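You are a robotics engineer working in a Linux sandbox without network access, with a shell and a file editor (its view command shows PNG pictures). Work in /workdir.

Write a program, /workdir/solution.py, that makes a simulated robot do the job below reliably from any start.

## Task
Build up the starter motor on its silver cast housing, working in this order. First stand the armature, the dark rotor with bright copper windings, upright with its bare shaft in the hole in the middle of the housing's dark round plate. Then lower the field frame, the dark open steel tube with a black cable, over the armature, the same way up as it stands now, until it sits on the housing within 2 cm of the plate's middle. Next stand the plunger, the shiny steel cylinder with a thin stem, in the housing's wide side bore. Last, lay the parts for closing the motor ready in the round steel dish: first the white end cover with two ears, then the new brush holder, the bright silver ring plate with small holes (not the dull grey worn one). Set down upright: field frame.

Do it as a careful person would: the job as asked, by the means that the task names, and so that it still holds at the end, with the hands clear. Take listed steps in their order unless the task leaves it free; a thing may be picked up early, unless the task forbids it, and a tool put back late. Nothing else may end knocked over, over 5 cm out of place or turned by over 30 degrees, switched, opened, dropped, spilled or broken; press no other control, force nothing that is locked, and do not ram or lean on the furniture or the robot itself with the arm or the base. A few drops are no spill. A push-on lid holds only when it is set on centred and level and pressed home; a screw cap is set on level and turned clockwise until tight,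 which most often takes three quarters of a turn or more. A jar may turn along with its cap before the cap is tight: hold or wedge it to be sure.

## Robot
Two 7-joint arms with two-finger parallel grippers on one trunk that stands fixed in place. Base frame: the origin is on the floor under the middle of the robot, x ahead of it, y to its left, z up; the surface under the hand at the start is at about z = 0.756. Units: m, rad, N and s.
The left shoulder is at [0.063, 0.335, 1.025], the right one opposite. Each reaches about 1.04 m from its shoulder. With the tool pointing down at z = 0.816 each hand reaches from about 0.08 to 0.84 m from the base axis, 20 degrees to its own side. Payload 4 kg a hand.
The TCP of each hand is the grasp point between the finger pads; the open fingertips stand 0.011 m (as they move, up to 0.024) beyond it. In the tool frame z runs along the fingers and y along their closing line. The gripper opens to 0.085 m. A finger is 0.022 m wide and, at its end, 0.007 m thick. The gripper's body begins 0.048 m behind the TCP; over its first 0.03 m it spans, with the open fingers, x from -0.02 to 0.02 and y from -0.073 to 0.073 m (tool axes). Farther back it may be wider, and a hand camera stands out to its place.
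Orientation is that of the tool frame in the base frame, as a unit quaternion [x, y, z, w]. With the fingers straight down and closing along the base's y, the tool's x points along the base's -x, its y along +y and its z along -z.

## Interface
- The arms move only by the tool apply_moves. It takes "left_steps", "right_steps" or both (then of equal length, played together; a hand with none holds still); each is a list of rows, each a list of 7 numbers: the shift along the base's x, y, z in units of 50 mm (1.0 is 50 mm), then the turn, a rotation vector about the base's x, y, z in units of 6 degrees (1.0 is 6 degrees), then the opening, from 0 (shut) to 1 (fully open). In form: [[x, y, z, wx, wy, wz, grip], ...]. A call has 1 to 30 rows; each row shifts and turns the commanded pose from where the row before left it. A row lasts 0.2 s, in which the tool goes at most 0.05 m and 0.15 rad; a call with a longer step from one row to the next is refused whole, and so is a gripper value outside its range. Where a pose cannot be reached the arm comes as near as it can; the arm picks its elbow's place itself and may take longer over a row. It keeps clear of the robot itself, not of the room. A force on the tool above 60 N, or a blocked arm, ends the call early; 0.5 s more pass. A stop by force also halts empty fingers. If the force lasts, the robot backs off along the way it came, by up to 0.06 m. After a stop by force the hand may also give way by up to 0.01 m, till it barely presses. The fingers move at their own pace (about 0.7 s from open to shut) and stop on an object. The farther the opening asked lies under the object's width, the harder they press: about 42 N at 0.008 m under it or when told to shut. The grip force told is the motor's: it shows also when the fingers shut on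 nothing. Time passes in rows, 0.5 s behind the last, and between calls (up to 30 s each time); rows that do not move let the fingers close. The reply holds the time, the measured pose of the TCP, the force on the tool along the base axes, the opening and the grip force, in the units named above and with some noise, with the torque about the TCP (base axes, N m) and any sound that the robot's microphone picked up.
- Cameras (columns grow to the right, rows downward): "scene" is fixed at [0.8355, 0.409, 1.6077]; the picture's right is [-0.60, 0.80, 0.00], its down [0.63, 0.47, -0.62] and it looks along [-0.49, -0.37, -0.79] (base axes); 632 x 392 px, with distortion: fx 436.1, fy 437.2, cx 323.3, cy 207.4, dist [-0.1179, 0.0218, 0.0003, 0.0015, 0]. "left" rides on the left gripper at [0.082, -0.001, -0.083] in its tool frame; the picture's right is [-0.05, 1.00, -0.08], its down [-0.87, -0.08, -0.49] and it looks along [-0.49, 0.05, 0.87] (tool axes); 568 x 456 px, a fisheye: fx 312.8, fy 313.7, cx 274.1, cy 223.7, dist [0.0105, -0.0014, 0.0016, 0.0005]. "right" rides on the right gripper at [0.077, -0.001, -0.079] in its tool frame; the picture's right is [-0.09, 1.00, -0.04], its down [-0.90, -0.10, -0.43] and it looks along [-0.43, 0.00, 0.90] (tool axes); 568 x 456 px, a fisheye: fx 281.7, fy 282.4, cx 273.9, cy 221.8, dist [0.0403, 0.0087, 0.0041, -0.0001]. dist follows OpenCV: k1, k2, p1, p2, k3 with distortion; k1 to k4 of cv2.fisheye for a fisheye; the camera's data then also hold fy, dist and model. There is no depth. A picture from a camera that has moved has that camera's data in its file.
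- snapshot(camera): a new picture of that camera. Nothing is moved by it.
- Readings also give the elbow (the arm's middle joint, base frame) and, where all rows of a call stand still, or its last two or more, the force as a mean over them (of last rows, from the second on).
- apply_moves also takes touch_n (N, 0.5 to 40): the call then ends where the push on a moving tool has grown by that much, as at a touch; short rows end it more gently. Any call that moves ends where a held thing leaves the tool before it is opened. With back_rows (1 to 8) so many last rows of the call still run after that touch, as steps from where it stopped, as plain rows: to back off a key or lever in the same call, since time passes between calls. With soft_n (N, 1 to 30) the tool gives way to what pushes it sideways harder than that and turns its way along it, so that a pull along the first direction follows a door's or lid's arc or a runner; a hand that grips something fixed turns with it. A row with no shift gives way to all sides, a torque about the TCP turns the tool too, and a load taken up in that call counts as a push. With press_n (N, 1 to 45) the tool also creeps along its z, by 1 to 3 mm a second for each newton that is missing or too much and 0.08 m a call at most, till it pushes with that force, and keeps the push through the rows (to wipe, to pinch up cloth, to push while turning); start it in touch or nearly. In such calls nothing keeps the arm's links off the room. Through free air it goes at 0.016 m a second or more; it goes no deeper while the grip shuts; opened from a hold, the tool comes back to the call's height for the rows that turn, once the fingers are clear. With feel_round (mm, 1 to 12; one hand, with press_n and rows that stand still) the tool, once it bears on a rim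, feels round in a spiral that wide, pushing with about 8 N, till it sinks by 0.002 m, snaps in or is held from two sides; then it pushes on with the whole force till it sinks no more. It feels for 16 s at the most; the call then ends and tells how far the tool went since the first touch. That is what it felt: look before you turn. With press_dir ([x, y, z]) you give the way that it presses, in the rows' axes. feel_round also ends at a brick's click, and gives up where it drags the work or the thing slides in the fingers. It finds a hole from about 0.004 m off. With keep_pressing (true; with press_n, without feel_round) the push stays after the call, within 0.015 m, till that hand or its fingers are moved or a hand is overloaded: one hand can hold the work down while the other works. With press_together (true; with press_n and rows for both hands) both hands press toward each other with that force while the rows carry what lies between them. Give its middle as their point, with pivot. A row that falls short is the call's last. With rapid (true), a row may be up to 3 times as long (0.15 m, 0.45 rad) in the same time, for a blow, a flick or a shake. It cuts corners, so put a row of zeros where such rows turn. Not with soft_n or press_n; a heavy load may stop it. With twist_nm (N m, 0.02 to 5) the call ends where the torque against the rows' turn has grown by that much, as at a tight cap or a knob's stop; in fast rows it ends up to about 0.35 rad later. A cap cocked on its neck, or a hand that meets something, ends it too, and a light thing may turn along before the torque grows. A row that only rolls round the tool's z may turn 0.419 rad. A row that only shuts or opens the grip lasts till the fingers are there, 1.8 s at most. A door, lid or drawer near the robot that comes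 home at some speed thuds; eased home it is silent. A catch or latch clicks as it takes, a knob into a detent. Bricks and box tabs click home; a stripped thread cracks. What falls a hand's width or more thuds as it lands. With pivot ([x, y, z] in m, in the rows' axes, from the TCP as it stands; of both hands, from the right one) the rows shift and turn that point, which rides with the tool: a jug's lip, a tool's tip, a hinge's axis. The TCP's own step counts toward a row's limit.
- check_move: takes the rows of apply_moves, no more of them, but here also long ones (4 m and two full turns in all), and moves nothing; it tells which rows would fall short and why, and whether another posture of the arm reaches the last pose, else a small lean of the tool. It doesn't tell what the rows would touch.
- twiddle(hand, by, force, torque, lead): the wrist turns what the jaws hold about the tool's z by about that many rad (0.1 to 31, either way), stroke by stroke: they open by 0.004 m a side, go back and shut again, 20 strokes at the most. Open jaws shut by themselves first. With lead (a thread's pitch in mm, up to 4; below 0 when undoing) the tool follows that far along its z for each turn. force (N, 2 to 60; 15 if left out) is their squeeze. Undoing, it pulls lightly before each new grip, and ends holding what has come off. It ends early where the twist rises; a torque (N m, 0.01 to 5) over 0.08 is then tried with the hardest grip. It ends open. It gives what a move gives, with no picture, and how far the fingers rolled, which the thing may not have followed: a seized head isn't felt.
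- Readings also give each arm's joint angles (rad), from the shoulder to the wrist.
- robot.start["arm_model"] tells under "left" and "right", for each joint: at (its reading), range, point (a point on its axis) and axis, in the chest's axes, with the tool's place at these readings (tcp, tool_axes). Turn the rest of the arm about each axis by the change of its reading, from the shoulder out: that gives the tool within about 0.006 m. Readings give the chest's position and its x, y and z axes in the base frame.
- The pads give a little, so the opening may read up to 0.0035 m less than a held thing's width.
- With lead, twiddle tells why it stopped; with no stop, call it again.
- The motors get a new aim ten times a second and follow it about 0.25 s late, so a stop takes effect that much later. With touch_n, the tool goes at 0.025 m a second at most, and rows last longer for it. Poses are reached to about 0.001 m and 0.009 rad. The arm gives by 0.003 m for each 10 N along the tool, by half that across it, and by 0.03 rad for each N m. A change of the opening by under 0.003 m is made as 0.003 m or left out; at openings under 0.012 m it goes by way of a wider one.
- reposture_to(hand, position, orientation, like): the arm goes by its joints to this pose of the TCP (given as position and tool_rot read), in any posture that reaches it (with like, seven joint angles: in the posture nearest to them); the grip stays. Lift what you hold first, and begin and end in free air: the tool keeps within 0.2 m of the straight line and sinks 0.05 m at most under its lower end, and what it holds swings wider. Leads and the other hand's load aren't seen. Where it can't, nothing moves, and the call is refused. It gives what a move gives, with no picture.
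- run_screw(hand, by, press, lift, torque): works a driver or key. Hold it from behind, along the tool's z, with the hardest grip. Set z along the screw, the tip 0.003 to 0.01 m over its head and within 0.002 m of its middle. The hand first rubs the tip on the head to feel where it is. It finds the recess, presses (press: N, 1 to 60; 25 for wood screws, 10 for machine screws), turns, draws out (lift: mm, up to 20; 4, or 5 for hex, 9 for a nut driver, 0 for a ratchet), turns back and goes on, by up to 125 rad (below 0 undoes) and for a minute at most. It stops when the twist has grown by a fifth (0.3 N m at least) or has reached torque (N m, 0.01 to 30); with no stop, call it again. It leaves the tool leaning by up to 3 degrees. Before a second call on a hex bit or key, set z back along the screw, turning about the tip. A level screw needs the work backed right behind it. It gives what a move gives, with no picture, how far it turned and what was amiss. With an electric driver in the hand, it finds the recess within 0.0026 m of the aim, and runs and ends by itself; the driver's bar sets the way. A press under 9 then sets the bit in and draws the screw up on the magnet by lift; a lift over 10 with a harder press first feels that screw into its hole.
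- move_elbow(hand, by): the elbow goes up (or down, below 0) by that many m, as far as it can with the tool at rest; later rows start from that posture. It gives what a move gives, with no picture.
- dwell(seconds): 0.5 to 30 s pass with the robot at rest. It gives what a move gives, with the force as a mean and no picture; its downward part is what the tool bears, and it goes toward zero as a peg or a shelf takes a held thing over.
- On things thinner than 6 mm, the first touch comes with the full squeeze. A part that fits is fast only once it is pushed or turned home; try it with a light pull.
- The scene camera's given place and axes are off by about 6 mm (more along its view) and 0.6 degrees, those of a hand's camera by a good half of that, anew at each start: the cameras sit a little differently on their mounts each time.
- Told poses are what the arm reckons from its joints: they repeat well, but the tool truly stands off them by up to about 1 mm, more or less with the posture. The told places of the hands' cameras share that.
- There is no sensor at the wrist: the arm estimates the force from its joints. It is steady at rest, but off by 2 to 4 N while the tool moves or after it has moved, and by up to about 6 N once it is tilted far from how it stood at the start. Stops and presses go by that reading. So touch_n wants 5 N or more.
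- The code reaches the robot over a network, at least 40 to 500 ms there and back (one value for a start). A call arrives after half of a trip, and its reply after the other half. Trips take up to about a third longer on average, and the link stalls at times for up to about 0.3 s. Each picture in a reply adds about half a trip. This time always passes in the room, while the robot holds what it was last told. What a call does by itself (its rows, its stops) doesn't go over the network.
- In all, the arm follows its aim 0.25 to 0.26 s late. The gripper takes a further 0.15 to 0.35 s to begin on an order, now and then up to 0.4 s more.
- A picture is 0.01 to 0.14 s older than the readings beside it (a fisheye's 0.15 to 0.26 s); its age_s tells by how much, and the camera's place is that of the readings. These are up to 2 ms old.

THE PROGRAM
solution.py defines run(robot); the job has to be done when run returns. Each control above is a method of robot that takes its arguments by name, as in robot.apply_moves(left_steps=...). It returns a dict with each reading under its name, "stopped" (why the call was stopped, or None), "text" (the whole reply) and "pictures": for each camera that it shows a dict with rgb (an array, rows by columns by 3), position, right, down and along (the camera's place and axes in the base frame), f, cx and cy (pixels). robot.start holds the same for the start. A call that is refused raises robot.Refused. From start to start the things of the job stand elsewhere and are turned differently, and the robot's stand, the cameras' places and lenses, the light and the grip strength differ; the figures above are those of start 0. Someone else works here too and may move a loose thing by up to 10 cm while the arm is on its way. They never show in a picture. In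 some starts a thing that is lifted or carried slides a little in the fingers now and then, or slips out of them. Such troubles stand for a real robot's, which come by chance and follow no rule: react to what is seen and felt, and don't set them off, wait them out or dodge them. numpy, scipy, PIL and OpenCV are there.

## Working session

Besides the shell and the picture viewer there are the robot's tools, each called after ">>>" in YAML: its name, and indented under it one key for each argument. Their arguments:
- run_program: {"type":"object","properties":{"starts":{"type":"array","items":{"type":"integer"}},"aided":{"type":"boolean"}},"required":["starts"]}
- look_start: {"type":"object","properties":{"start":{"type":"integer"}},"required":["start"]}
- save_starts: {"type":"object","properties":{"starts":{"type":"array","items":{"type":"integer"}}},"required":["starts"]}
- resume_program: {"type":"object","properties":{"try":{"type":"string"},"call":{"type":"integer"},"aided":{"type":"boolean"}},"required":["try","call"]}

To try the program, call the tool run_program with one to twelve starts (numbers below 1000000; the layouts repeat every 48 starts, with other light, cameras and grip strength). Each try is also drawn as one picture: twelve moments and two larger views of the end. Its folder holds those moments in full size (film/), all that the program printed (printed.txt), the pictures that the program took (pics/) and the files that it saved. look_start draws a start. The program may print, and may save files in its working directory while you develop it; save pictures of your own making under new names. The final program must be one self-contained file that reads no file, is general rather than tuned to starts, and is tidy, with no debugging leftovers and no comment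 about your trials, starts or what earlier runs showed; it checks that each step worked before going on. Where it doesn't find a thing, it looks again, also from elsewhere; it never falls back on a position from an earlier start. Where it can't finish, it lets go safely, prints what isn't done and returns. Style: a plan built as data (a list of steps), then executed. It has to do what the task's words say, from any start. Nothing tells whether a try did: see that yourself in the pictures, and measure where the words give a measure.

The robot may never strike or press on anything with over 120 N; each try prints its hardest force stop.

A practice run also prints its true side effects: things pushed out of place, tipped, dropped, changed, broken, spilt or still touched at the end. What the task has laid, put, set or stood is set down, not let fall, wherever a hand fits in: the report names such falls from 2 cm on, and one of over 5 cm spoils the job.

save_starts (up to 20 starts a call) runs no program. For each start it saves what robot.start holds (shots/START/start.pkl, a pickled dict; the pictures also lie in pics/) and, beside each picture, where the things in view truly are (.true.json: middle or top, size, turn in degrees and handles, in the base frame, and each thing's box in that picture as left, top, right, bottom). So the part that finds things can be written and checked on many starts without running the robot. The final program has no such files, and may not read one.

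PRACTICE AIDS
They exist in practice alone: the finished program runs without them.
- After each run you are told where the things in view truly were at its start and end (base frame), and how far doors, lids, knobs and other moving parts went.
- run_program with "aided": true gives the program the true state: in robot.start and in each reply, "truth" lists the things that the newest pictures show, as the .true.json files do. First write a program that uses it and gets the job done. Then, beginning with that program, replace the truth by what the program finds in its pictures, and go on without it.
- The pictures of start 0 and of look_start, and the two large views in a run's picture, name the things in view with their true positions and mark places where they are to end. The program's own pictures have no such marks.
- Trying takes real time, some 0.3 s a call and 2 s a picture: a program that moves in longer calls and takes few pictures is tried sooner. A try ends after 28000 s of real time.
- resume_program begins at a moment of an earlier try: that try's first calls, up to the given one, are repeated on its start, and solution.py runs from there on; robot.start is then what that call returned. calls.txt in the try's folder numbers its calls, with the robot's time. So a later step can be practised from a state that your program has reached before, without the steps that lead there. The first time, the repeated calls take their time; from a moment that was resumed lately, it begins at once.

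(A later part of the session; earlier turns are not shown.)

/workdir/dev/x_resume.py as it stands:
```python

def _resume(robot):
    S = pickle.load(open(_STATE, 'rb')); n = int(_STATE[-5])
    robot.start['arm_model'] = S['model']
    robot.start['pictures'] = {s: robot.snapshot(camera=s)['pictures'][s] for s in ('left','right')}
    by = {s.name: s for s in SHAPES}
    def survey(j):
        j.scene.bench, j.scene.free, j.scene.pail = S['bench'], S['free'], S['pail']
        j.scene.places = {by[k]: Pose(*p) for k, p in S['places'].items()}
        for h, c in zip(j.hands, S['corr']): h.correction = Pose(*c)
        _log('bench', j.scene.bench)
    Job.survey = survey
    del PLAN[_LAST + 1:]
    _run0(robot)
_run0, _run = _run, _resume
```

```bash
cd /workdir/dev; sed -n 1,420p p4_job.py
```

```text
# ---------------------------------------------------------------- the plan

ALL_ROUND = tuple(range(0, 360, 15))


@dataclass(frozen=True)
class Grip:
    """A way to take a part, in mm and degrees.

    The fingers cross the part's axis at height, where it is width across, and reach depth beyond it.
    They lean from its axis by pitch and may come from any of the sides round it; cost ranks the grips.
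    With swing, a toppled part is raised by its end, and the pitch changes by that much as it swings upright.
    With aside, the fingers pinch the wall of a part that lies upside down, that far from its axis.
    """
    height: float
    width: float
    depth: float
    pitch: float = 0
    sides: tuple = ALL_ROUND
    cost: float = 0
    swing: float = 0
    aside: float = 0

    @property
    def opening(self):
        return min((self.width + (16 if self.swing else 28)) * MM, Hand.OPEN)

    def fits(self, width):
        return abs(width / MM - self.width) < 4

    def tool(self, side, share=1):
        """The tool's pose in the part's frame, after that share of the swing."""
        crossing = Pose(self.height * MM * UP, attitude(side, self.pitch + share * self.swing))
        return crossing @ Pose(np.array([0, self.aside * MM, self.depth * MM - fingertip_reach(self.width * MM)]))

    def path(self, side, place, bench):
        """The tool's poses over the part at this place, on it and, with swing, on the arc that raises it."""
        hinge, rise, sink = np.cross(place.z, UP), angle_between(place.z, UP), place.at[2] - bench - 0.004
        arc = [Pose(place.at - share * sink * UP, turn(hinge, share * rise) @ place.axes)
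               @ self.tool((1 - share) * side, share) for share in np.linspace(0, 1, 10 if self.swing else 1)]
        closing = arc[0].axes[:, 1]
        return [arc[0].shifted(HOVER - HOVER @ closing * closing), *arc]


@dataclass(frozen=True)
class Step:
    """One part to be brought to its seat, in mm and degrees.

    level, aside, tip: its foot's height above the bench, its distance from the seat's axis and its lean at rest
    spins, either_face: how it may be turned about its own axis there, and whether it may lie upside down
    stroke: from how far above that it is lowered
    proud: how far above its rest it may stop; else it feels round by spiral, or is lifted and shifted by nudge
    slack, play: how far it may be off and lean once it is let go
    close_fit: whether the other hand has to watch
    pilot: the piece of it that has to find a hole first
    fork: the thing from which two prongs come that it has to be balanced between
    snag: the thing that may stand on its cable
    """
    words: str
    part: Shape
    seat: Shape
    grips: tuple
    level: float
    stroke: float
    proud: float
    nudge: float
    slack: float
    play: float
    aside: float = 0
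    tip: float = 0
    spins: tuple = ALL_ROUND
    either_face: bool = False
    spiral: float = 0
    close_fit: bool = False
    pilot: Shape = None
    fork: Shape = None
    snag: Shape = None

    def postures(self):
        """The ways in which the part may be turned at its goal, as poses in that goal's frame."""
        faces = self.part.faces if self.either_face else self.part.faces[:1]
        return [face @ Pose(0 * UP, turn(UP, spin)) for face in faces for spin in self.spins]

    def goal(self, places, posture):
        seat = places[self.seat].at
        across = Pose(seat, turn(UP, bearing(places[self.fork].at - seat) if self.fork else -60))
        return across @ Pose(np.array([self.aside, 0, self.level]) * MM, turn([0, 1, 0], self.tip)) @ posture

    def goal_near(self, places, pose):
        """The goal with the part turned as little as can be from this pose."""
        goal = max((self.goal(places, posture) for posture in self.postures()), key=lambda goal: goal.z @ pose.z)
        return Pose(goal.at, swing(pose.z, goal.z) @ pose.axes)

    def error(self, places):
        """How far the part is off its goal, as a multiple of what is allowed."""
        pose = places[self.part]
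        goal = self.goal_near(places, pose)
        return max(length(pose.at - goal.at) / MM / self.slack, angle_between(pose.z, goal.z) / self.play)


PLAN = [
    Step("stand the armature in the hole of the housing's plate", ARMATURE, PLATE,
         grips=(Grip(184, 31.6, 10), Grip(185, 31.6, 7, -25, cost=2),
                Grip(118, 57, 14, -55, cost=3), Grip(118, 57, 14, -75, cost=3),
                *(Grip(186, 31.6, 8, pitch, tuple(range(-45, 46, 15)), 4, -30 - pitch) for pitch in (-65, -88, -110))),
         level=40, stroke=48, proud=4.5, nudge=0.6, slack=12, play=6, close_fit=True, pilot=SHAFT),
    Step("lower the field frame over the armature", FRAME, PLATE,
         grips=(Grip(105, 77, 10, -48, (*range(-50, 51, 10), *range(160, 201, 10))),
                Grip(116, 77, 10, -33, (*range(-40, 41, 10), *range(140, 221, 10)), cost=1)),
         level=82, stroke=180, proud=3, nudge=1, slack=15, play=8, spiral=4, close_fit=True, snag=COVER),
    Step("stand the plunger in the side bore", PLUNGER, BORE,
         grips=tuple(Grip(71, 22.6, depth, way * pitch, (0, 180), cost=0.5 * (way > 0))
                     for depth, pitch in ((1.4, 45), (3, 55), (4.6, 65), (6.2, 75)) for way in (-1, 1)),
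         level=18.5, stroke=68, proud=4, nudge=1, slack=8, play=8, spins=(0, 180), close_fit=True, fork=PLATE),
    Step("lay the end cover in the dish", COVER, DISH,
         grips=(Grip(31, 36, 6, 0, (0, 90, 180, 270)),
                Grip(33, 36, 2.5, -20, cost=1), Grip(33, 36, 1.5, -35, cost=1.5),
                *(Grip(0, 6, 14, pitch, (*range(-45, 46, 15), *range(135, 226, 15)), cost, aside=aside)
                  for pitch, cost in ((180, 0), (160, 2)) for aside in (-40, 40))),
         level=14, stroke=45, proud=6, nudge=3, slack=12, play=8, aside=-21,
         spins=(75, 90, 105, 255, 270, 285)),
    Step("lay the new brush holder in the dish", HOLDER, DISH,
         grips=(Grip(17, 73.5, 13), Grip(17, 73.5, 9, -25, cost=2), Grip(7, 73.5, 7, 180, (0, 90, 180, 270))),
         level=36, stroke=45, proud=12, nudge=3, slack=18, play=28, aside=22, tip=32, either_face=True),
]

SURVEY = [(0.42, 0.20, 1.08, 140, 0), (0.58, 0.06, 1.06, 90, -25), (0.66, 0.15, 1.18, 10, -35),
          (0.50, 0.15, 1.06, 10, 0), (0.58, 0.42, 1.08, -10, -25), (0.50, 0.45, 1.09, -70, 5),
          (0.45, 0.30, 1.07, -130, 10)]
HOVER = 0.065 * UP
HEADROOM = 25  # mm, for a part that slides or swings in the fingers while it is carried
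NUDGES = [size * heading(137.5 * count) for count, size in enumerate((0, 1, 1, 1, 1.5, 1.5, 2, 2))]
ATTEMPTS = 8


# ---------------------------------------------------------------- doing it

class Job:
    """Carries out the steps with both hands."""

    def __init__(self, robot):
        readings = dict(robot.start)
        self.hands = left, right = Hand(robot, "left", readings), Hand(robot, "right", readings)
        left.other, right.other = right, left
        self.scene = Scene(self.hands)
        self.let_go = 0.0  # the height at which the fingers last parted with something
        self.tried = []  # tool poses at which the fingers have gone for a part before

    def travel(self, hand, goal, onward=(), least=0.005):
        """Takes the hand to goal, if a way is free and it can go onward from there; tells whether it did."""
        route = self.scene.route(hand, goal, least)
        if not route or not hand.reaches(*route, *onward):
            return False
        hand.go(*route, speed=0.1 if hand.part else 0.22)
        return True

    def withdraw(self, *hands):
        for hand in sorted(hands, key=lambda hand: -hand.pose.at[2]):
            if not hand.at_home:
                self.travel(hand, hand.home, least=-0.015)
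                hand.unwind()

    # Looking

    def survey(self):
        """Looks the bench over with both hands, calibrates their cameras and finds the things."""
        scene, views = self.scene, []
        for hand in self.hands:
            self.withdraw(hand.other)
            for x, y, z, yaw, pitch in SURVEY:
                hand.go(Pose(np.array([x, hand.sign * y, z]), attitude(-hand.sign * yaw, pitch)), speed=0.24)
                views.append(hand.look())
        offsets, points = adjust_bundle(views)
        for view, offset in zip(views, offsets):
            view.pose = view.told @ small_motion(offset)
        for hand in self.hands:
            hand.correction = small_motion(offsets[[view.side == hand.side for view in views]].mean(0))
        heights = points[np.abs(points[:, 2] - np.median(points[:, 2])) < 0.004, 2]
        scene.bench = np.median(heights)
        scene.pail = find_pail(views, scene.bench)
        chart = Chart(views, *WORK_AREA)
        for shape in SHAPES:
            scene.spot(shape, chart)
        levels = [fit(shape, pose, views, LEVEL, scene.others(shape))[0].at[2]
                  for shape, pose in scene.places.items() if pose.z[2] > 0.9]
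        lift = np.median([scene.bench, *levels]) - scene.bench
        scene.bench += lift
        for shape, pose in scene.others():
            scene.note(shape, fit(shape, pose.shifted(lift * UP), views, on_bench(pose), scene.others(shape))[0])

    def watch(self, hand, target, ways, taken=()):
        """Brings the camera, if it can, to see target well: along one of the level ways, unlike the views taken."""
        options, patch = [], target + 0.02 * heading(np.arange(0, 360, 60))
        for yaw, pitch, distance in product(range(0, 360, 30), (-85, -70, -55, -40, 0, 20), (0.26, 0.32, 0.4, 0.5)):
            pose = hand.aiming(target, attitude(yaw, pitch), distance)
            cost = self.scene.cost(hand, pose, Hand.OPEN)
            if cost < np.inf and pose.at[2] > self.scene.bench + 0.17 and self.scene.room(hand, pose) > 0.025:
                camera = pose @ hand.mount
                blocked = np.any([hidden(*thing, patch, camera.at) for thing in self.scene.places.items()], 0)
                askew = min(length(camera.z - unit(way - UP)) for way in ways)
                cost += sum(5 for view in taken if length(view.pose.at - camera.at) < 0.12)
                options.append((cost + 8 * distance + 4 * askew ** 2 + 4 * blocked.mean(), pose))
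        hand.opening = Hand.OPEN
        for _, pose in sorted(options, key=lambda option: option[0])[:12]:
            if self.travel(hand, pose):
                return

    def search(self, shape, loose=()):
        """Looks for a missing thing: where it was last, then round about."""
        scene, free = self.scene, [hand for hand in self.hands if not hand.part]
        last = scene.missed[shape].along(shape.height / 2)[:2] if shape in scene.missed else np.mean(WORK_AREA, 0)
        patches = sorted(product((0.42, 0.68, 0.9), np.linspace(-0.54, 0.54, 5)), key=lambda at: length(at - last))
        for middle in np.array([last, *patches[:8 if shape in scene.missed else None]]):
            hand, views = min(free, key=lambda hand: length(hand.shoulder[:2] - middle)), []
            self.withdraw(*(other for other in free if other is not hand))
            for way in heading(bearing(hand.shoulder[:2] - middle) + np.array([-90, 0, 90])):
                self.watch(hand, np.append(middle, scene.bench + 0.05), [0.6 * way], views)
                views.append(hand.look())
            if TIN in scene.places:  # a falling part may have pushed it
                scene.settle(TIN, views, [scene.places[TIN].shifted(0.01 * nudge) for nudge in NUDGES])
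            if scene.spot(shape, Chart(views, middle - 0.24, middle + 0.24), loose):
                return
        raise Trouble(f"the {shape.name} is nowhere to be seen")

    def confirm(self, shape, views):
        """Makes sure that the thing is still where it was noted, and notes its place more exactly."""
        before = self.scene.places[shape]
        pose, share = fit(shape, before, views, on_bench(before), self.scene.others(shape))
        if share < LIKELY:
            self.scene.forget(*(HOUSING if shape in HOUSING else [shape]))
            raise Trouble(f"the {shape.name} is not where it was")
        self.scene.note(shape, pose)

    def views_of(self, shape):
        """New views from the hands that are at work, brought in line with where this thing is noted."""
        views = [hand.look() for hand in self.hands if not hand.at_home]
        self.scene.anchor(views, shape)
        return views

    def measure_hold(self, hand, views):
        """Finds how the part sits in the fingers now: it may have slid or swung between them."""
        tool, part, found = hand.pose, hand.load, []
        closing = tool.axes[:, 1]
        swings = np.unique(np.clip(np.degrees(0.012 / hand.part.height) * np.arange(-6, 7), -30, 30))
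        for creep in np.outer((0, 0.005, -0.005, 0.01, -0.01), np.cross(closing, UP)):
            for slide, angle in product((0, 0.006, 0.012, 0.018), swings):
                start = part.turned(turn(closing, angle), tool.at).shifted(creep - slide * UP)
                pose, share = fit(hand.part, start, views, PINCHED, self.scene.others(hand.part), tool.axes)
                found.append((share - 4 * length(pose.at - part.at), pose))
            share, pose = max(found, key=lambda item: item[0])
            if share > SURE:
                break
        if share > LIKELY:
            hand.hold = tool.inverse() @ pose

    def seatings(self, step):
        """The poses that the part may have taken in its seat."""
        goal = step.goal_near(self.scene.places, self.scene.missed.get(step.part, Pose(0 * UP)))
        shifts = [] if step.close_fit else 0.007 * heading(np.arange(0, 360, 60))
        poses = leanings(goal, goal.along(step.part.height / 4), (7, 14))
        return [pose.shifted(shift) for pose in poses for shift in (0, *shifts)]

    # Choosing

    def placings(self, step, hand, hold, opening):
        """The postures in which the hand can bring the part, held so, to its seat; the best first."""
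        scene, options = self.scene, []
        later = [scene.places[shape].along(shape.height / 2)[:2] for other in PLAN[PLAN.index(step) + 1:]
                 for shape in (other.part, other.seat) if shape in scene.places and shape is not step.seat]
        skip = (step.part,) if step.close_fit else (step.part, step.seat)
        for posture in step.postures():
            goal = step.goal(scene.places, posture)
            tool = goal @ hold.inverse()
            cost = scene.cost(hand, tool, opening, skip, 0.75 * step.part.weight)
            if cost < np.inf and hand.strain(tool.shifted((step.stroke + HEADROOM) * MM * UP)).max() < 1:
                cost += 12 * tool.axes[2, 1] ** 2
                if later and step.part.lumps:
                    overhang = cdist(later, goal.balls(step.part.lumps)[:, :2]).min(1)
                    cost += 12 * np.sum(np.maximum(1 - overhang / 0.13, 0) ** 2)
                options.append((cost, posture))
        return sorted(options, key=lambda option: option[0])

    def grips(self, step):
        """Hand, grip, side and posture at the seat, for all ways to do the step; the best first."""
        scene, place, options = self.scene, self.scene.places[step.part], []
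        toppled = on_bench(place) is LYING and place.at[2] < scene.bench + 1.3 * step.part.radius
        for hand, grip in product(self.hands, (grip for grip in step.grips if toppled or not grip.swing)):
            for side in grip.sides:
                hover, *path = grip.path(side, place, scene.bench)
                cost = max(scene.cost(hand, pose, grip.opening, (step.part,), step.part.weight) for pose in path)
                cost += sum(2 * pose.near(path[0], 0.025, angle) for pose in self.tried for angle in (12, 45))
                if cost < np.inf and hand.strain(hover).max() < 1:
                    hold = grip.tool(side).inverse()
                    placings = [(0, None)] if grip.aside else self.placings(step, hand, hold, grip.opening)
                    options += [(grip.cost + cost + more, hand, grip, side, posture) for more, posture in placings[:3]]
        return [option[1:] for option in sorted(options, key=lambda option: option[0])]

    # Handling

    def approach(self, step):
        """Brings a hand to above the part; gives the hand, its grip and the side that it comes from."""
        self.withdraw(*self.hands)
        for hand, grip, side, posture in self.grips(step)[:30]:
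            hover, *path = grip.path(side, self.scene.places[step.part], self.scene.bench)
            onward, hand.opening = [*path, path[-1].shifted(HOVER)], grip.opening
            if posture:
                put = step.goal(self.scene.places, posture) @ grip.tool(side)
                onward += [put.shifted(step.stroke * MM * UP), put]
            if self.travel(hand, hover, onward):
                return hand, grip, side
        raise Trouble(f"neither hand can take the {step.part.name} where it is")

    def take(self, step):
        hand, grip, side = self.approach(step)
        self.confirm(step.part, [hand.look()])
        hover, goal, *arc = grip.path(side, self.scene.places[step.part], self.scene.bench)
        hand.grip = grip
        self.tried.append(goal)
        self.scene.forget(step.part)
        hand.go(hover.shifted((goal.at - hover.at) / 4), speed=0.06)
        if hand.feel(goal, force=10):
            raise Trouble(f"the fingers met something on their way to the {step.part.name}")
        hand.go(goal, speed=0.02)
        hand.close_on(step.part)
        if arc:
            hand.go(*arc, speed=0.05)
            self.scene.missed[step.part] = arc[-1] @ grip.tool(side).inverse()
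        hand.hold = hand.pose.inverse() @ self.scene.missed[step.part]
        hand.go(hand.pose.shifted(0.03 * UP), speed=0.025)
        hand.part, hand.source = step.part, self.scene.missed.pop(step.part)
        if not hand.holds:
            raise Trouble(f"the {step.part.name} did not come along")
        return hand

    def centre(self, hand, goal, tolerance):
        """Brings the foot of the held part to goal, correcting what the arm misses by."""
        hand.go(goal @ hand.hold.inverse(), speed=0.04)
        for _ in range(5):
            miss = (goal.at - hand.load.at) * [1, 1, 0]
            if length(miss) < tolerance:
                break
            hand.go(hand.pose.shifted(miss), speed=0.02)

    def sight(self, step, hand):
        """Measures anew where the seat is and how the part is held over it."""
        views = [hand.look()] + ([hand.other.look()] if step.close_fit else [])
        self.confirm(step.seat, views)
        self.scene.anchor(views, step.seat)
        self.measure_hold(hand, views)
        if step.pilot:
            axes = turn(UP, bearing(hand.load.at - views[1].pose.at))
            pose, share = fit(step.pilot, hand.load, views[1:], SIDEWAYS, self.scene.others(step.part), axes)
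            if share > LIKELY:
                hand.hold = hand.pose.inverse() @ pose

    def line_up(self, step, hand, posture):
        """Brings the held part to straight above its goal, by sight; gives that goal.

        A part that keeps swinging back when it is righted is left as it hangs.
        """
        for righting in (True, True, False):
            self.sight(step, hand)
            goal, part = step.goal(self.scene.places, posture), hand.load
            over = Pose(goal.at + step.stroke * MM * UP, goal.axes if righting else part.axes)
            if hand.feel(over @ hand.hold.inverse(), force=12):  # it hangs lower in the fingers than it seemed
                hand.hold = hand.pose.inverse() @ hand.load.at_height(over.at[2] - 6 * MM)
            self.centre(hand, over, 0.5 * MM if step.close_fit else MM)
            if part.near(goal.at_height(part.at[2]), 0.005, 1.5 if step.close_fit else 4):
                break
        return goal

    def bring(self, step, hand):
        """Carries the held part to above its seat; gives the posture that it has there."""
        for _, posture in self.placings(step, hand, hand.hold, hand.grip.opening):
            tool = step.goal(self.scene.places, posture) @ hand.hold.inverse()
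            if self.travel(hand, tool.shifted((step.stroke + HEADROOM) * MM * UP), onward=[tool]):
                if not hand.grip.fits(hand.width):
                    break
                hand.claims = [tool, tool.shifted(HOVER)]
                return posture
        self.set_back(hand)
        raise Trouble(f"the {step.part.name} could not be brought to the {step.seat.name} as it was held")

    def lower(self, hand, level):
        """Lowers the held part till it rests; gives how far its foot is above level then."""
        for above, speed in ((6 * MM, 0.02), (-14 * MM, 0.006)):
            way = hand.load.at[2] - level - above
            if way > 0 and hand.feel(hand.pose.shifted(-way * UP), 6, speed):
                return hand.load.at[2] - level
        raise Trouble(f"the {hand.part.name} finds nothing to rest on")

    def leaning(self, hand, over):
        """The better way to lean the held part along the closing line, where it cannot swing; and its pose then."""
        ways = heading(bearing(hand.pose.axes[:, 1]) + np.array([0, 180]))
        leans = [(way, over.turned(turn(np.cross(UP, way), 11), over.at).shifted(-2.5 * MM * way)) for way in ways]
        return min(leans, key=lambda lean: self.scene.cost(hand, lean[1] @ hand.hold.inverse(), hand.width))

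    def lean_in(self, hand, over):
        """Finds the hole under a held shaft: leant, so that its low edge dips in and the hole's wall centres it."""
        way, leant = self.leaning(hand, over)
        self.centre(hand, leant, 0.5 * MM)
        hand.feel(hand.pose.shifted(-12 * MM * UP), 6, speed=0.006)
        hand.go(hand.pose.shifted(7 * MM * way), speed=0.006)
        hand.go(over.at_height(hand.load.at[2] - MM) @ hand.hold.inverse(), speed=0.03)

    def put(self, step, hand):
        posture = self.bring(step, hand)
        goal = step.goal(self.scene.places, posture)
        if step.pilot:
            hand.claims.append(self.leaning(hand, hand.load)[1] @ hand.hold.inverse())
        if step.close_fit:
            self.watch(hand.other, (hand.load.at + goal.at) / 2, np.outer((1, -1), hand.pose.axes[:, 1]))
        for tries, nudge in enumerate(NUDGES):
            outside = hand.load.at[2] > goal.at[2] + 0.85 * step.stroke * MM
            if outside:
                goal = self.line_up(step, hand, posture)
            else:
                self.measure_hold(hand, self.views_of(step.seat))
```

```bash
cd /workdir/dev; sed -n 420,600p p4_job.py; cat p9_debug.py; cat sum.sh resume.sh moves.sh
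```

```text
                self.measure_hold(hand, self.views_of(step.seat))
            axes = hand.load.axes if outside or tries % 3 else goal.axes
            aim = Pose(goal.at + step.nudge * MM * nudge, axes).at_height(hand.load.at[2])
            if outside and step.pilot:
                self.lean_in(hand, aim)
            elif tries:
                self.centre(hand, aim, 0.5 * MM)
            enough = step.proud * (1 if tries < 5 else 2.5) * MM
            if enough < self.lower(hand, goal.at[2]) < 0.01 and step.spiral:
                hand.spiral(step.spiral)
            if hand.load.at[2] < goal.at[2] + enough:
                return
            hand.go(hand.pose.shifted(8 * MM * UP), speed=0.02)
        raise Trouble(f"the {step.part.name} does not go down into its seat")

    def balance(self, step, hand):
        """Sets the part down anew till it stays up between eased fingers, each time more to where it sank."""
        squeeze, across = hand.opening, hand.pose.axes[:, 1]
        goal = step.goal_near(self.scene.places, hand.load)
        for _ in range(10):
            self.centre(hand, goal.shifted(6 * MM * UP), 0.4 * MM)
            self.lower(hand, goal.at[2])
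            before = hand.look()
            hand.set_opening(hand.width + 7 * MM, rows=9)
            sag = before.drift(hand.look(), hand.load.along(0.8 * step.part.height), step.part.radius) @ across
            if abs(sag) < 2.2 * MM:
                return
            hand.set_opening(squeeze)
            goal = goal.shifted(((hand.load.at - goal.at) @ across / 2 + 0.7 * MM * np.sign(sag)) * across)

    def release(self, hand):
        """Opens the fingers, first by a little, and takes them clear: upward or, if they lie level, backward."""
        if hand.part:
            self.scene.missed[hand.part], self.let_go = hand.load, hand.load.along(hand.part.height / 2)[2]
        opening = np.clip(hand.width + 0.02, hand.grip.opening, Hand.OPEN)
        hand.part, hand.grip, hand.claims = None, None, []
        hand.set_opening(min(hand.width + 0.004, opening - 0.004))
        hand.set_opening(opening)
        hand.go(hand.pose.shifted(HOVER) if hand.pose.z[2] < -0.15 else hand.pose @ Pose(-HOVER), speed=0.06)

    def set_back(self, hand):
        """Sets the held part down where it came from."""
        self.withdraw(hand.other)
        self.travel(hand, (hand.source @ hand.hold.inverse()).shifted(HOVER), least=-0.015)
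        self.lower(hand, hand.source.at[2])
        self.release(hand)

    def turn_over(self, step, giver):
        """Passes a part that lay upside down to the other hand, which sets it on a free spot the right way up."""
        scene, taker, grip = self.scene, giver.other, step.grips[0]
        offer = Pose(np.array([0.48, 0.0, scene.bench + 0.38]), attitude(-90 * giver.sign, -90))
        tool = max(map(grip.tool, ALL_ROUND), key=lambda tool: (offer @ giver.hold @ tool).axes[2, 0])
        taker.opening = grip.opening
        if not (self.travel(giver, offer) and self.travel(taker, giver.load @ tool @ Pose(-HOVER))):
            self.set_back(giver)
            raise Trouble(f"the hands cannot meet to turn the {step.part.name} over")
        self.measure_hold(giver, [hand.look() for hand in self.hands])
        taker.grip = grip
        taker.feel(giver.load @ tool, force=8)
        taker.close_on(step.part)
        taker.part, taker.hold, giver.part = step.part, taker.pose.inverse() @ giver.load, None
        taker.source = Pose(scene.free_spot(taker), attitude(0) @ taker.hold.axes)
        self.release(giver)
        self.set_back(taker)

    def unsnag(self, step):
        """Sets the snag a little aside if it stands on the part's cable, which would carry it off."""
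        cable = self.scene.places[step.part].balls(step.part.lumps)[:, :3]
        away = min((self.scene.places[step.snag].at - cable) * [1, 1, 0], key=length)
        if length(away) < step.snag.radius + 0.008:
            hand = self.take(next(other for other in PLAN if other.part is step.snag))
            hand.source = hand.source.shifted((step.snag.radius + 0.02) * unit(away) - away)
            self.set_back(hand)
            self.search(step.snag)

    def find(self, step):
        """Finds whatever has gone missing."""
        held = [hand.part for hand in self.hands]
        for shape in (*HOUSING, *self.scene.missed, step.seat):
            if shape is not step.part and shape not in self.scene.places:
                self.search(shape)
        if step.part not in (*self.scene.places, *held):
            self.search(step.part, self.seatings(step))

    def attempt(self, step):
        self.withdraw(*(hand for hand in self.hands if not hand.part))
        if step.snag and step.part in self.scene.places:
            self.unsnag(step)
        hand = next((hand for hand in self.hands if hand.part), None) or self.take(step)
        if hand.grip.aside:
            self.turn_over(step, hand)
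            return
        self.put(step, hand)
        if step.fork:
            self.balance(step, hand)
        self.release(hand)
        self.scene.settle(step.part, self.views_of(step.seat), loose=self.seatings(step), least=LIKELY)

    def in_seat(self, step, attempts):
        """Whether the part is neatly in its seat and has not fallen there; less is asked after some attempts."""
        if step.part not in self.scene.places:
            return False
        fall = self.let_go - self.scene.places[step.part].along(step.part.height / 2)[2]
        return step.error(self.scene.places) < (1 if attempts < 4 else 3) and (fall < 0.02 or attempts == ATTEMPTS)

    def carry_out(self, step):
        """Works at the step till the part is seen to be in its seat."""
        for count in range(ATTEMPTS + 1):
            try:
                self.find(step)
                if self.in_seat(step, count):
                    self.scene.seats[step.part] = step.seat
                    return
                if count < ATTEMPTS:
                    self.attempt(step)
            except Trouble as trouble:
                print(f"{step.words}: {trouble}")
                for hand in self.hands:
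                    if hand.grip and not hand.holds:
                        self.release(hand)
                    elif hand.part and hand.part is not step.part:
                        self.set_back(hand)
        raise Trouble(f"it did not work in {ATTEMPTS} attempts")

    def clear(self):
        """Sets down what is still held and takes the hands away."""
        for hand in self.hands:
            if hand.part:
                self.set_back(hand)
        self.withdraw(*self.hands)


def run(robot):
    job, open_steps = Job(robot), list(PLAN)
    try:
        job.survey()
        while open_steps:
            job.carry_out(open_steps[0])
            print("done:", open_steps.pop(0).words)
    except Trouble as trouble:
        print("giving up:", trouble)
    try:
        job.clear()
    except Trouble as trouble:
        print("the hands are not clear:", trouble)
    for step in open_steps:
        print("not done:", step.words)


# ---- development logging
import pickle, time as _time, traceback
np.set_printoptions(precision=1, suppress=True, linewidth=200)
_LOG = open('log.txt', 'w'); _D = {'views': [], 'job': None}
def _log(*a):
    j = _D['job']; print(f"{j.hands[0].readings['t']:6.1f}" if j else '', *a, file=_LOG, flush=True)
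def _p(p): return f"{p.at*1000} z{p.z*57.3} x{bearing(p.axes[:,0]):.0f}"
_N = {'armature': 'armature', 'field frame': 'field frame', 'plunger': 'solenoid plunger', 'end cover': 'end cover', 'brush holder': 'brush holder', 'dish': 'steel parts dish', 'housing': 'field frame seat', 'side bore': 'drive housing', 'grease tin': 'grease tin'}
def _truth(*shapes):
    T = {t['name']: t for t in _D['job'].hands[0].readings.get('truth', [])}
    for s in shapes:
        if _N[s.name] in T: _log('      TRUTH', *[v for k, v in T[_N[s.name]].items() if k in ('name', 'centre', 'top', 'yaw', 'tilt', 'foot_top_z')])
def _wrap(owner, name, after=None, before=None):
    f = getattr(owner, name, None) if owner else globals().get(name)
    if f is None: return
    def g(*a, **k):
        if before: before(*a, **k)
        t = _time.process_time(); r = f(*a, **k); _D['dt'] = _time.process_time() - t
        if after: after(r, *a, **k)
        return r
    setattr(owner, name, g) if owner else globals().__setitem__(name, g)
_FITS = []
def _shares(shape):
    s = sorted((round(q, 2) for sh, q in _FITS if sh is shape), reverse=True)[:6]; _FITS.clear(); return s
def _look(v, h):
    v.n = len(_D['views']); j = _D['job']
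    _D['views'].append((v, {s.name: (p.at, p.axes) for s, p in j.scene.others()}))
    _log('   look', v.n, h.side)
def _play(r, h, rows, **k):
    snd = [h.readings.pop(x) for x in list(h.readings) if 'sound' in x or 'heard' in x]
    _log('      ', h.side[0], len(rows), 'T' if k else ' ', _p(h.pose), 'F', h.read('wrist_force'), f'w{h.width*1000:.1f} e{length(h.joints(h.pose)[0]-h.read("elbow"))*100:.0f}/{(h.read("elbow")[2]-.756)*100:.0f}', ('foot ' + _p(h.pose @ h.hold)) if h.part else '', ('touch' if 'as was asked' in r else r) if r else '', *snd)
_wrap(Job, '__init__', lambda r, j, robot: _D.update(job=j))
_wrap(None, 'fit', lambda r, sh, *a, **k: _FITS.append((sh, r[1])))
_wrap(None, 'adjust_bundle', lambda r, V: _log('bundle', len(r[1]), r[0][:7].mean(0)*1000, r[0][7:].mean(0)*1000))
_wrap(Hand, 'look', _look)
_wrap(View, 'drift', lambda r, *a: (_log('   drift', r * 1000), _truth(PLUNGER)))
_wrap(Hand, 'play', _play)
_wrap(Hand, 'reaches', lambda r, h, *g: r or _log('   NOREACH', h.side, _p(g[-1]), h.strain(g[-1])*100, _D['why'][:260]))
_wrap(Scene, 'route', lambda r, s, h, g, *a: r or _log('   NOROUTE', h.side, _p(g)))
_wrap(Job, 'survey', lambda r, j: _log('bench', j.scene.bench))
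_wrap(Job, 'search', None, lambda j, sh, *a: _log('SEARCH', sh.name))
_wrap(Job, 'confirm', lambda r, j, sh, *a: (_log('   confirm', sh.name, _shares(sh), (j.scene.places[sh].at - _D['b'].at)*1000), _truth(sh)), lambda j, sh, *a: (_FITS.clear(), _D.update(b=j.scene.places[sh])))
_wrap(Job, 'measure_hold', lambda r, j, h, v: (_log('   hold', _p(_D['b']), '->', _p(h.hold), _shares(h.part)), _truth(h.part)), lambda j, h, v: (_FITS.clear(), _D.update(b=h.hold)))
_wrap(Job, 'sight', lambda r, j, st, h: st.pilot and _log('   pilot', h.load.at*1000 - (h.pose @ _D['h']).at*1000, _shares(SHAFT), 'seat', j.scene.places[PLATE].at*1000))
_wrap(Job, 'measure_hold', lambda r, j, h, v: _D.update(h=h.hold))
_wrap(Hand, 'unwind', lambda r, h: _log('   look unwind', h.side, _D['q'].astype(int), np.degrees(h.read('joint angles')).astype(int)), lambda h: _D.update(q=np.degrees(h.read('joint angles'))))
_wrap(Scene, 'settle', lambda r, s, sh, *a, **k: (_log('settle', sh.name, r and _p(s.places[sh]), _shares(sh), f"{_D['dt']:.1f}s"), _truth(sh)), lambda *a, **k: _FITS.clear())
_wrap(Step, 'error', lambda r, st, pl: r < 6 and _log('ERROR', st.part.name, round(r, 2)))
def _save(j, st):
    n = PLAN.index(st); _log('STEP', n, st.part.name, 'call', _D['calls'])
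    pickle.dump(dict(bench=j.scene.bench, free=j.scene.free, pail=j.scene.pail, places={s.name: (p.at, p.axes) for s, p in j.scene.others()}, corr=[(h.correction.at, h.correction.axes) for h in j.hands], model=j.hands[0].readings['arm_model'], t=j.hands[0].readings['t']), open(f'state{n}.pkl', 'wb'))
_wrap(Job, 'carry_out', None, _save)
_wrap(Job, 'in_seat', lambda r, j, st, n: n and st.part in j.scene.places and _log('   fall', round(1000 * (j.let_go - j.scene.places[st.part].along(st.part.height / 2)[2]))))
_wrap(Job, 'approach', lambda r, j, st: _log('GRIP', st.part.name, r[0].side, r[1].height, r[1].pitch, r[2], _p(j.scene.places[st.part] @ r[1].tool(r[2], 0)), f"{_D['dt']:.1f}s"))
_wrap(Trouble, '__init__', lambda r, e, *a: _log('TROUBLE', *a, *[h.load.at * 1000 for h in _D['job'].hands if h.part], [round(q, 2) for _, q in _FITS[-1:]]))
_run = run
class _Counted:
    def __init__(s, r): s._r = r; _D['calls'] = 0
    def __getattr__(s, n):
        f = getattr(s._r, n)
        if n in ('start', 'Refused'): return f
        def g(**k): _D['calls'] += 1; r = f(**k); _D['why'] = ' '.join(str(r.get('text')).split()); return r
        return g
def run(robot):
    try:
        _run(_Counted(robot))
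    except Exception:
        _log(traceback.format_exc()); print(traceback.format_exc()[-600:])
    finally:
        _log('END')
        pickle.dump({'bench': _D['job'].scene.bench, 'views': [(v.side, v.pose.at, v.pose.axes, np.packbits(v.clear > .5), pl) for v, pl in _D['views']]}, open('views.pkl', 'wb'))
#!/bin/sh
# sum.sh RUN_startS : key lines
grep -v '^ *[0-9.]* *[lr] ' /workdir/runs/$1/log.txt | awk '/bench/{p=1} p' | grep -v "look${2:-\\|TRUTH}" | sed 's/  */ /g; s/\[ /[/g' | cut -c1-150
#!/bin/sh
# resume.sh RUN step laststep
cd /workdir/dev; ./build.sh p9_debug.py x_resume.py; echo "_STATE, _LAST = '/workdir/runs/$1/state$2.pkl', $3" >> ../solution.py; grep "STEP $2" ../runs/$1/log.txt
#!/bin/sh
# moves.sh RUN t0 t1
awk -v a=$2 -v b=$3 '$1>=a && $1<=b' /workdir/runs/$1/log.txt | sed 's/  */ /g; s/\[ /[/g; s/ \([lr] [0-9]* T*\) *\[.* F\(.*foot\)/ \1 F\2/' | cut -c1-150
```

```bash
cd /workdir/dev; cat p2_vision.py
```

```text
# ---------------------------------------------------------------- the parts' shapes

@dataclass(frozen=True, eq=False)
class Shape:
    """A round part, in mm along its own axis from its foot.

    rims: circles that show as edges (radius, height, tone)
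    walls: cylinders whose outline shows (radius, from, to, tone)
    solids: cylinders that make up its bulk (radius, from, to, radius of the hollow)
    marks: the circles by which the standing part is spotted (radius, height, tone)
    flank: the cylinder by which the lying part is spotted (radius, from, to, tone)
    lugs: what stands out on its own x axis (radius, height, tone, number round the part, degrees wide)
    tint: a circle whose colour tells it from its like (radius, height, weights of red, green and blue)
    lumps: balls that cover what is not round (x, y, z, radius)
    weight: in N, where it matters to the arm
    flips: whether it can rest on its flat top
    Tone is 1 where the inside is lighter than the outside, -1 where it is darker, else 0.
    """
    name: str
    rims: tuple = ()
    walls: tuple = ()
    solids: tuple = ()
    marks: tuple = ()
    flank: tuple = ()
    lugs: tuple = ()
    tint: tuple = ()
    lumps: tuple = ()
    weight: float = 0
    flips: bool = False

    @property
    def radius(self):
        return max(solid[0] for solid in self.solids) * MM

    @property
    def height(self):
        return max(solid[2] for solid in self.solids) * MM

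    @property
    def faces(self):
        """Its poses on a level surface: on its foot and, if it flips, on its top."""
        return [Pose(0 * UP)] + ([Pose(self.height * UP, attitude(0))] if self.flips else [])


PLATE = Shape("housing",
              rims=((7, 82.3, -1), (39.9, 81.6, -1), (31, 86.1, -1), (54.9, 67.6, -1), (60.5, 67, 1)),
              solids=((39, 60, 81.5, 0), (60, 0, 65, 0)),
              marks=((7.3, 82, -1), (40, 79, -1), (60.3, 67, 1)))
BORE = Shape("side bore",
             rims=((19.2, 75.2, -1), (31.5, 75.2, 1)),
             solids=((31.5, 0, 75, 19.2),),
             marks=((19.5, 75, -1), (31.5, 75, 1)))
HOUSING = (PLATE, BORE)
BORE_FROM_PLATE = 115 * MM
ARMATURE = Shape("armature",
                 rims=((8.2, 209, 1), (9.9, 209, -1), (28.9, 146.2, 1), (28.5, 72.8, -1)),
                 walls=((28.3, 74, 145, -1), (15, 175, 195, 0), (13, 202, 208, 0), (6.9, 2, 42, 0)),
                 solids=((6.75, 0, 44, 0), (15.5, 44, 52, 0), (24, 52, 72, 0), (28.5, 72, 147, 0),
                         (26, 147, 168, 0), (15, 168, 196, 0), (13, 201, 209, 0)),
                 marks=((28.5, 75, -1), (28.5, 105, -1), (28.5, 135, -1)),
                 flank=(28, 55, 145, -1),
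                 tint=(5, 180, 0.6, -0.3, -0.3),
                 weight=11)
SHAFT = Shape("armature's shaft",
              walls=((6.8, 1, 7, 0), (6.8, 8, 14, 0), (6.8, 15, 24, 0), (6.8, 25, 42, 0)),
              solids=ARMATURE.solids)
FRAME = Shape("field frame",
              rims=((35, 135.1, -1), (38.1, 134.7, 0), (38.5, 1.5, -1), (30.5, 28, 1)),
              walls=((38.6, 4, 130, -1),),
              solids=((38.5, 1, 135, 35), (36, 28, 90, 30.5)),
              marks=((35, 135, -1), (38.5, 100, -1), (38.5, 30, -1)),
              lugs=(52, 120, -1, 1, 9),
              lumps=((42, 0, 120, 10), (50, 0, 120, 13), (55, -8, 100, 8), (56, -14, 75, 8), (59, -18, 50, 8),
                     (68, -21, 25, 8), (88, -23, 12, 8), (108, -24, 8, 8), (125, -25, 8, 8)),
              weight=16.5)
PLUNGER = Shape("plunger",
                rims=((11.3, 35, 0), (11.3, 76, 0)),
                walls=((11.3, 37, 74, 0), (2.5, 1, 18, 0), (5.8, 21, 33, -1), (3.6, 78, 89, 0), (8, 91, 99, 0)),
                solids=((2.5, 0, 35, 0), (11.3, 35, 76, 0), (3, 76, 100, 0)),
                flank=(11.3, 37, 74, 1))
COVER = Shape("end cover",
              rims=((17.1, 37.2, 0), (41.3, 22.5, 1), (42.4, 0.3, 1), (37.9, 0, -1)),
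              walls=((42, 2, 20, 1),),
              solids=((41.5, 0, 22.5, 0), (17.5, 22, 37.5, 0)),
              marks=((41.5, 22, 1), (42, 8, 1)),
              lugs=(50, 16, 1, 2, 21),
              lumps=((48, 0, 15, 7), (-48, 0, 15, 7)),
              flips=True)
HOLDER = Shape("brush holder",
               rims=((37.6, 18.5, 0), (18.3, 18.5, 0)),
               solids=((37.5, 16.5, 18.5, 18.3), (31, 0, 16.5, 21)),
               marks=((37.5, 18.5, 1), (18.2, 18.5, -1)),
               lugs=(27, 0, 1, 4, 21),
               tint=(28, 18.5, 0.3, 0.3, 0.3),
               flips=True)
DISH = Shape("dish",
             rims=((74.8, 41.8, 0), (64, 13.5, 0)),
             solids=((64, 0, 13.5, 0), (75, 25, 41.8, 70)),
             marks=((74, 41.5, 0), (64, 13.5, 0)))
TIN = Shape("grease tin",
            rims=((54.5, 89, 1), (49, 89, -1)),
            walls=((51.5, 5, 80, -1),),
            solids=((52.5, 0, 89, 0),),
            marks=((54, 88, 1), (49, 88, -1), (53, 40, -1), (53, 15, -1)))
SHAPES = (PLATE, BORE, FRAME, ARMATURE, COVER, HOLDER, DISH, TIN, PLUNGER)


# ---------------------------------------------------------------- finding the parts

STANDING = (0.02, 0.02, 1e-5, 1e-5, 1e-5, 1e-5)
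SIDEWAYS = (1e-5, 0.005, 1e-5, 1e-5, 1e-5, 1e-5)
LYING = (0.02, 0.02, 1e-5, 1e-5, 1e-5, 0.3)
LEVEL = (0.02, 0.02, 0.02, 1e-5, 1e-5, 1e-5)
LOOSE = (0.005, 0.005, 0.002, 0.08, 0.08, 0.02)
PINCHED = (0.005, 0.0015, 0.005, 0.002, 0.05, 0.002)
SURE, LIKELY = 0.55, 0.44


def hidden(shape, pose, points, eye):
    """Which points the part at this pose hides from the eye."""
    inward = pose.inverse()
    start = inward(points) / MM
    way = inward(eye) / MM - start
    radius, low, high, hollow = (np.array(shape.solids) + [-0.7, 0.7, -0.7, 0.7]).T[:, :, None]
    crossings = np.sort([(low - start[:, 2]) / way[:, 2], (high - start[:, 2]) / way[:, 2]], 0).clip(0, 1)
    nearest = np.clip(-np.sum(start[:, :2] * way[:, :2], 1) / np.sum(way[:, :2] ** 2, 1), *crossings)
    off_axis = np.linalg.norm(start[:, :2] + np.array([*crossings, nearest])[..., None] * way[:, :2], axis=-1)
    return np.any((crossings[1] > crossings[0]) & (off_axis.min(0) < radius) & (off_axis.max(0) > hollow), 0)


def distances(shape, pose, points):
    """How far the points are from the bulk of the part at this pose."""
    x, y, z = pose.inverse()(points).T
    radius, low, high, hollow = np.array(shape.solids).T[:, :, None] * MM
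    return np.hypot(np.hypot(x, y) - np.hypot(x, y).clip(hollow, radius), z - z.clip(low, high)).min(0)


def overlaps(shape, pose, others):
    """Whether the part at this pose would be inside one of the other things."""
    radius, low, high, hollow = max(shape.solids)
    core = pose(((radius + hollow) * heading(np.arange(0, 360, 40)) + (low + high) * UP) / 2 * MM)
    return any(np.median(distances(*thing, core)) == 0 for thing in others)


def outline(shape, pose, eye):
    """Points on the part's edges as the eye sees them, with each edge's run, outside and tone."""
    pieces = []
    for radius, height, tone in shape.rims:
        outside = heading(np.linspace(0, 360, int(12 + 1.3 * radius), endpoint=False))
        pieces.append((outside * radius + height * UP, np.cross(UP, outside), outside, tone))
    local = pose.inverse()(eye) / MM
    for radius, low, high, tone in shape.walls:
        if length(local[:2]) > 1.3 * radius:
            heights = np.linspace(low, high, int(3 + (high - low) / 3))[:, None]
            for side in (1, -1):
                outside = heading(bearing(local) + side * np.degrees(np.arccos(radius / length(local[:2]))))
                pieces.append((outside * radius + heights * UP, UP, outside, tone))
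    points, run, outside, tone = np.concatenate([np.broadcast_arrays(*piece) for piece in pieces], 1)
    return pose(points * MM), run @ pose.axes.T, outside @ pose.axes.T, tone[:, 0]


def in_sight(points, view, things):
    shown = sample(view.clear, view.project(points)[None])[0] > 0.99
    for shape, pose in things:
        shown &= ~hidden(shape, pose, points, view.pose.at)
    return shown


def edges(shape, pose, view, span, others):
    """For the outline's points in sight: the way to the edge found, its strength, and how they move."""
    points, run, outside, tone = outline(shape, pose, view.pose.at)
    shown = in_sight(points, view, [(shape, pose), *others])
    if not shown.any():
        return []
    points, run, outside, tone = (a[shown] for a in (points, run, outside, tone))
    pixel = view.project(points)
    flow = (view.project(points[:, None] + 1e-4 * np.eye(3)) - pixel[:, None]) / 1e-4
    grain = np.maximum(view.focal[0] * 0.6 * MM / np.linalg.norm(points - view.pose.at, axis=1), 1)[:, None]
    tangent = unit(np.einsum("ni,nij->nj", run, flow))
    normal = tangent[:, ::-1] * [1, -1]
    normal *= np.where(np.einsum("ni,nij,nj->n", outside, flow, normal) < 0, -1, 1)[:, None]
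    steps = np.arange(-span - 1, span + 1.01, 0.5)
    line = pixel[:, None] + steps[:, None] * (grain * normal)[:, None]
    profile = np.mean([sample(view.tone, line + aside * tangent[:, None]) for aside in (-1.2, 0, 1.2)], 0)
    fall = profile[:, :-2] - profile[:, 2:]
    strength = np.where(tone[:, None] == 0, np.sqrt(np.mean(fall ** 2, 2)), tone[:, None] * fall.mean(2))
    before, here, after = strength[:, :-2], strength[:, 1:-1], strength[:, 2:]
    peaks = np.where((here >= before) & (here >= after), here, 0)
    best = np.arange(len(points)), np.argmax(peaks * np.exp(-(steps[2:-2] / span) ** 2), 1)
    bend = np.minimum(before[best] - 2 * here[best] + after[best], -1e-6)
    offset = steps[2:-2][best[1]] + np.clip(0.25 * (before[best] - after[best]) / bend, -0.25, 0.25)
    by_shift = np.einsum("nij,nj->ni", flow, normal) / grain
    by_turn = np.cross(points - pose.along(shape.height / 2), by_shift)
    return np.column_stack([offset, peaks[best], by_shift, by_turn])


def fit(shape, pose, views, freedom, others=(), axes=np.eye(3)):
    """Draws the part's pose onto its edges; also tells what share of its outline is borne out.

    freedom holds how far it may shift along the given axes (m) and turn about them (rad).
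    """
    both = block_diag(axes, axes)
    stiffness, moved, share = both / np.square(freedom) @ both.T, np.zeros(6), 0.0
    for span in (6, 4, 3, 2, 2):
        found = np.array([row for view in views for row in edges(shape, pose, view, span, others)])
        if len(found) < 20:
            return pose, 0.0
        offset, sure, slope = found[:, 0], np.clip(found[:, 1] / 0.03, 0, 1) ** 2, found[:, 2:]
        step = np.zeros(6)
        for limit in np.array([1, 0.6, 0.4, 0.3]) * span:
            weight = sure / (1 + ((offset - slope @ step) / limit) ** 2) ** 2
            step = np.linalg.solve(slope.T * weight @ slope + stiffness, slope.T * weight @ offset - stiffness @ moved)
        middle = Pose(pose.along(shape.height / 2))
        pose, moved = middle @ small_motion(step) @ middle.inverse() @ pose, moved + step
        share = float(np.sum(sure * (np.abs(offset - slope @ step) < 1.2)) / (len(found) + 5))
    return pose, share


def on_bench(pose):
    """The freedom of a part that rests on the bench in this pose."""
    return STANDING if abs(pose.z[2]) > 0.7 else LYING


def leanings(pose, pivot, angles):
    """The pose, and the pose leant by each of the angles: to all sides or, if it lies, end over end."""
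    axes = heading(np.arange(0, 360, 45)) if on_bench(pose) is STANDING else np.outer((1, -1), pose.axes[:, 1])
    return [pose] + [pose.turned(turn(axis, angle), pivot) for angle in angles for axis in axes]


def tones(points, views, things, colour=(1, 1, 1)):
    """How much of the colour the points have in each view; masked where they are out of sight."""
    return np.ma.array([sample(view.tone, view.project(points)[None])[0] @ colour for view in views],
                       mask=[~in_sight(points, view, things) for view in views])


def tinge(shape, pose, views, others):
    """How much of its tint the part would have at this pose."""
    radius, height, *colour = shape.tint
    seen = tones(pose((radius * heading(np.arange(0, 360, 10)) + height * UP) * MM), views, others, colour)
    return np.median(seen.compressed()) if seen.count() else -np.inf


def face_lugs(shape, pose, views, others):
    """The pose turned about its own axis till its x points at a lug."""
    radius, height, tone, number, width = shape.lugs
    angles = np.arange(0, 360, 3)
    seen = tone * tones(pose((radius * heading(angles) + height * UP) * MM), views, [(shape, pose), *others])
    likeness = np.array([np.percentile(column.compressed(), 10) if column.count() > 1 else seen.data.min()
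                         for column in seen.T])
    likeness = ndimage.uniform_filter1d(likeness.reshape(number, -1).mean(0), width // 3, mode="wrap")
    return Pose(pose.at, pose.axes @ turn(UP, angles[np.argmax(likeness)]))


def find_pail(views, bench):
    """The middle and the radius of the blue pail's rim: the cone that best covers what the views show blue."""
    sightings, levels = [], np.linspace(0, 1, 6)[:, None]
    for view in views:
        cells = 12 * np.argwhere(view.clear[::12, ::12])
        rays = view.rays(cells[:, ::-1]) @ view.pose.axes.T
        slope = rays[:, :2] / np.minimum(rays[:, 2:], -0.01)
        foot = view.pose.at[:2] + slope * (bench - view.pose.at[2])
        sightings.append(np.vstack([foot.T, slope.T, view.tone[tuple(cells.T)] @ [-1, 0, 1] > 0.45]))
    x, y, slope_x, slope_y, blue = np.hstack(sightings)

    def misfit(pail):
        z, radius = 1.84 * pail[2] * levels, pail[2] * (0.73 + 0.27 * levels)
        outside = np.min(np.hypot(x + slope_x * z - pail[0], y + slope_y * z - pail[1]) - radius, 0)
        return np.mean(np.abs(np.clip(0.5 - outside / 0.008, 0, 1) - blue)) + 3 * (pail[2] - 0.13) ** 2

    return brute(misfit, np.s_[0.35:0.8:0.06, 0.5:0.9:0.06, 0.125:0.14:0.01])


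class Chart:
    """What some views show on level planes over a patch of the bench."""

    CELL = 0.002

    def __init__(self, views, low, high):
        self.views = views
        self.grid = np.stack(np.mgrid[low[0]:high[0]:self.CELL, low[1]:high[1]:self.CELL], -1)

    def slopes(self, z):
        """Edges on the plane at height z, where two views show it, as complex directions: with sign, and without."""
        points = np.dstack([self.grid, np.full(self.grid.shape[:2], z)])
        signed, unsigned, seen = 0, 0, 0.3
        for view in self.views:
            pixels = view.project(points)
            slope = np.gradient(cv2.GaussianBlur(sample(view.tone.mean(2), pixels), (0, 0), 0.7))
            slope = slope[0] + 1j * slope[1]
            slope /= np.abs(slope) + 0.04
            shown = cv2.erode(sample(view.clear, pixels), np.ones((5, 5)))
            signed, unsigned, seen = signed + shown * slope, unsigned + shown * slope ** 2, seen + shown
        return np.array([signed, unsigned]) * (seen > 2) / seen

    def match(self, slopes, offsets, outside, tone):
        """How well edges at these offsets from each cell, facing these ways, are borne out."""
        facing = outside[:, 0] + 1j * outside[:, 1]
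        chart, wanted = (slopes[0], -tone * facing) if tone else (slopes[1], facing ** 2)
        cells = np.round(offsets[:, :2] / self.CELL).astype(int)
        half = np.abs(cells).max()
        kernel = np.zeros((2 * half + 1,) * 2, complex)
        np.add.at(kernel, tuple((cells + half).T), wanted / len(wanted))
        return correlate(chart, kernel, "same", "fft").real

    def peaks(self, score, count):
        cells = np.argwhere(ndimage.maximum_filter(score, 15) == score)
        return [tuple(cell) for cell in cells[np.argsort(-score[tuple(cells.T)])[:count]]]

    def standing(self, shape, level, count=4):
        """Likely poses of a part that rests on one of its faces."""
        outside, poses = heading(np.arange(0, 360, 2)), []
        for face in shape.faces:
            score = sum(self.match(self.slopes(level + face.along(z * MM)[2]), outside * radius * MM, outside, tone)
                        for radius, z, tone in shape.marks)
            poses += [face.shifted(np.append(self.grid[cell], level)) for cell in self.peaks(score, count)]
        return poses

    def lying(self, shape, level, count=4):
        """Likely poses of a part that lies on its side, either way round, with its x downward."""
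        slopes = self.slopes(level + shape.radius)
        radius, low, high, tone = shape.flank
        half, spread = (high - low) / 2 + 2, np.linspace(-1, 1, 30)[:, None]
        angles, scores = np.arange(0, 180, 7.5), []
        for way in heading(angles):
            across = np.cross(UP, way)
            sides = [(s * across * radius + spread * way * half, s * across) for s in (1, -1)]
            sides += [(s * way * half + spread * across * radius, s * way) for s in (1, -1)]
            offsets, outside = np.concatenate([np.broadcast_arrays(*side) for side in sides], 1)
            scores.append(self.match(slopes, offsets * MM, outside, tone))
        poses = []
        for cell, flip in product(self.peaks(np.max(scores, 0), count), (0, 180)):
            axes = turn(UP, angles[np.argmax([s[cell] for s in scores])] + flip) @ turn([0, 1, 0], 90)
            middle = Pose(np.append(self.grid[cell], level + shape.radius), axes)
            poses.append(Pose(middle.along(-(low + high) / 2 * MM), axes))
        return poses

    def propped(self, shape, level):
        """Likely poses of a part that has come to rest on or against something."""
        poses = self.lying if shape.flank else self.standing
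        return [leant for above in (0.014, 0.035) for pose in poses(shape, level + above, 2)
                for leant in leanings(pose, pose.along(shape.height / 2), (15, 30))]
```

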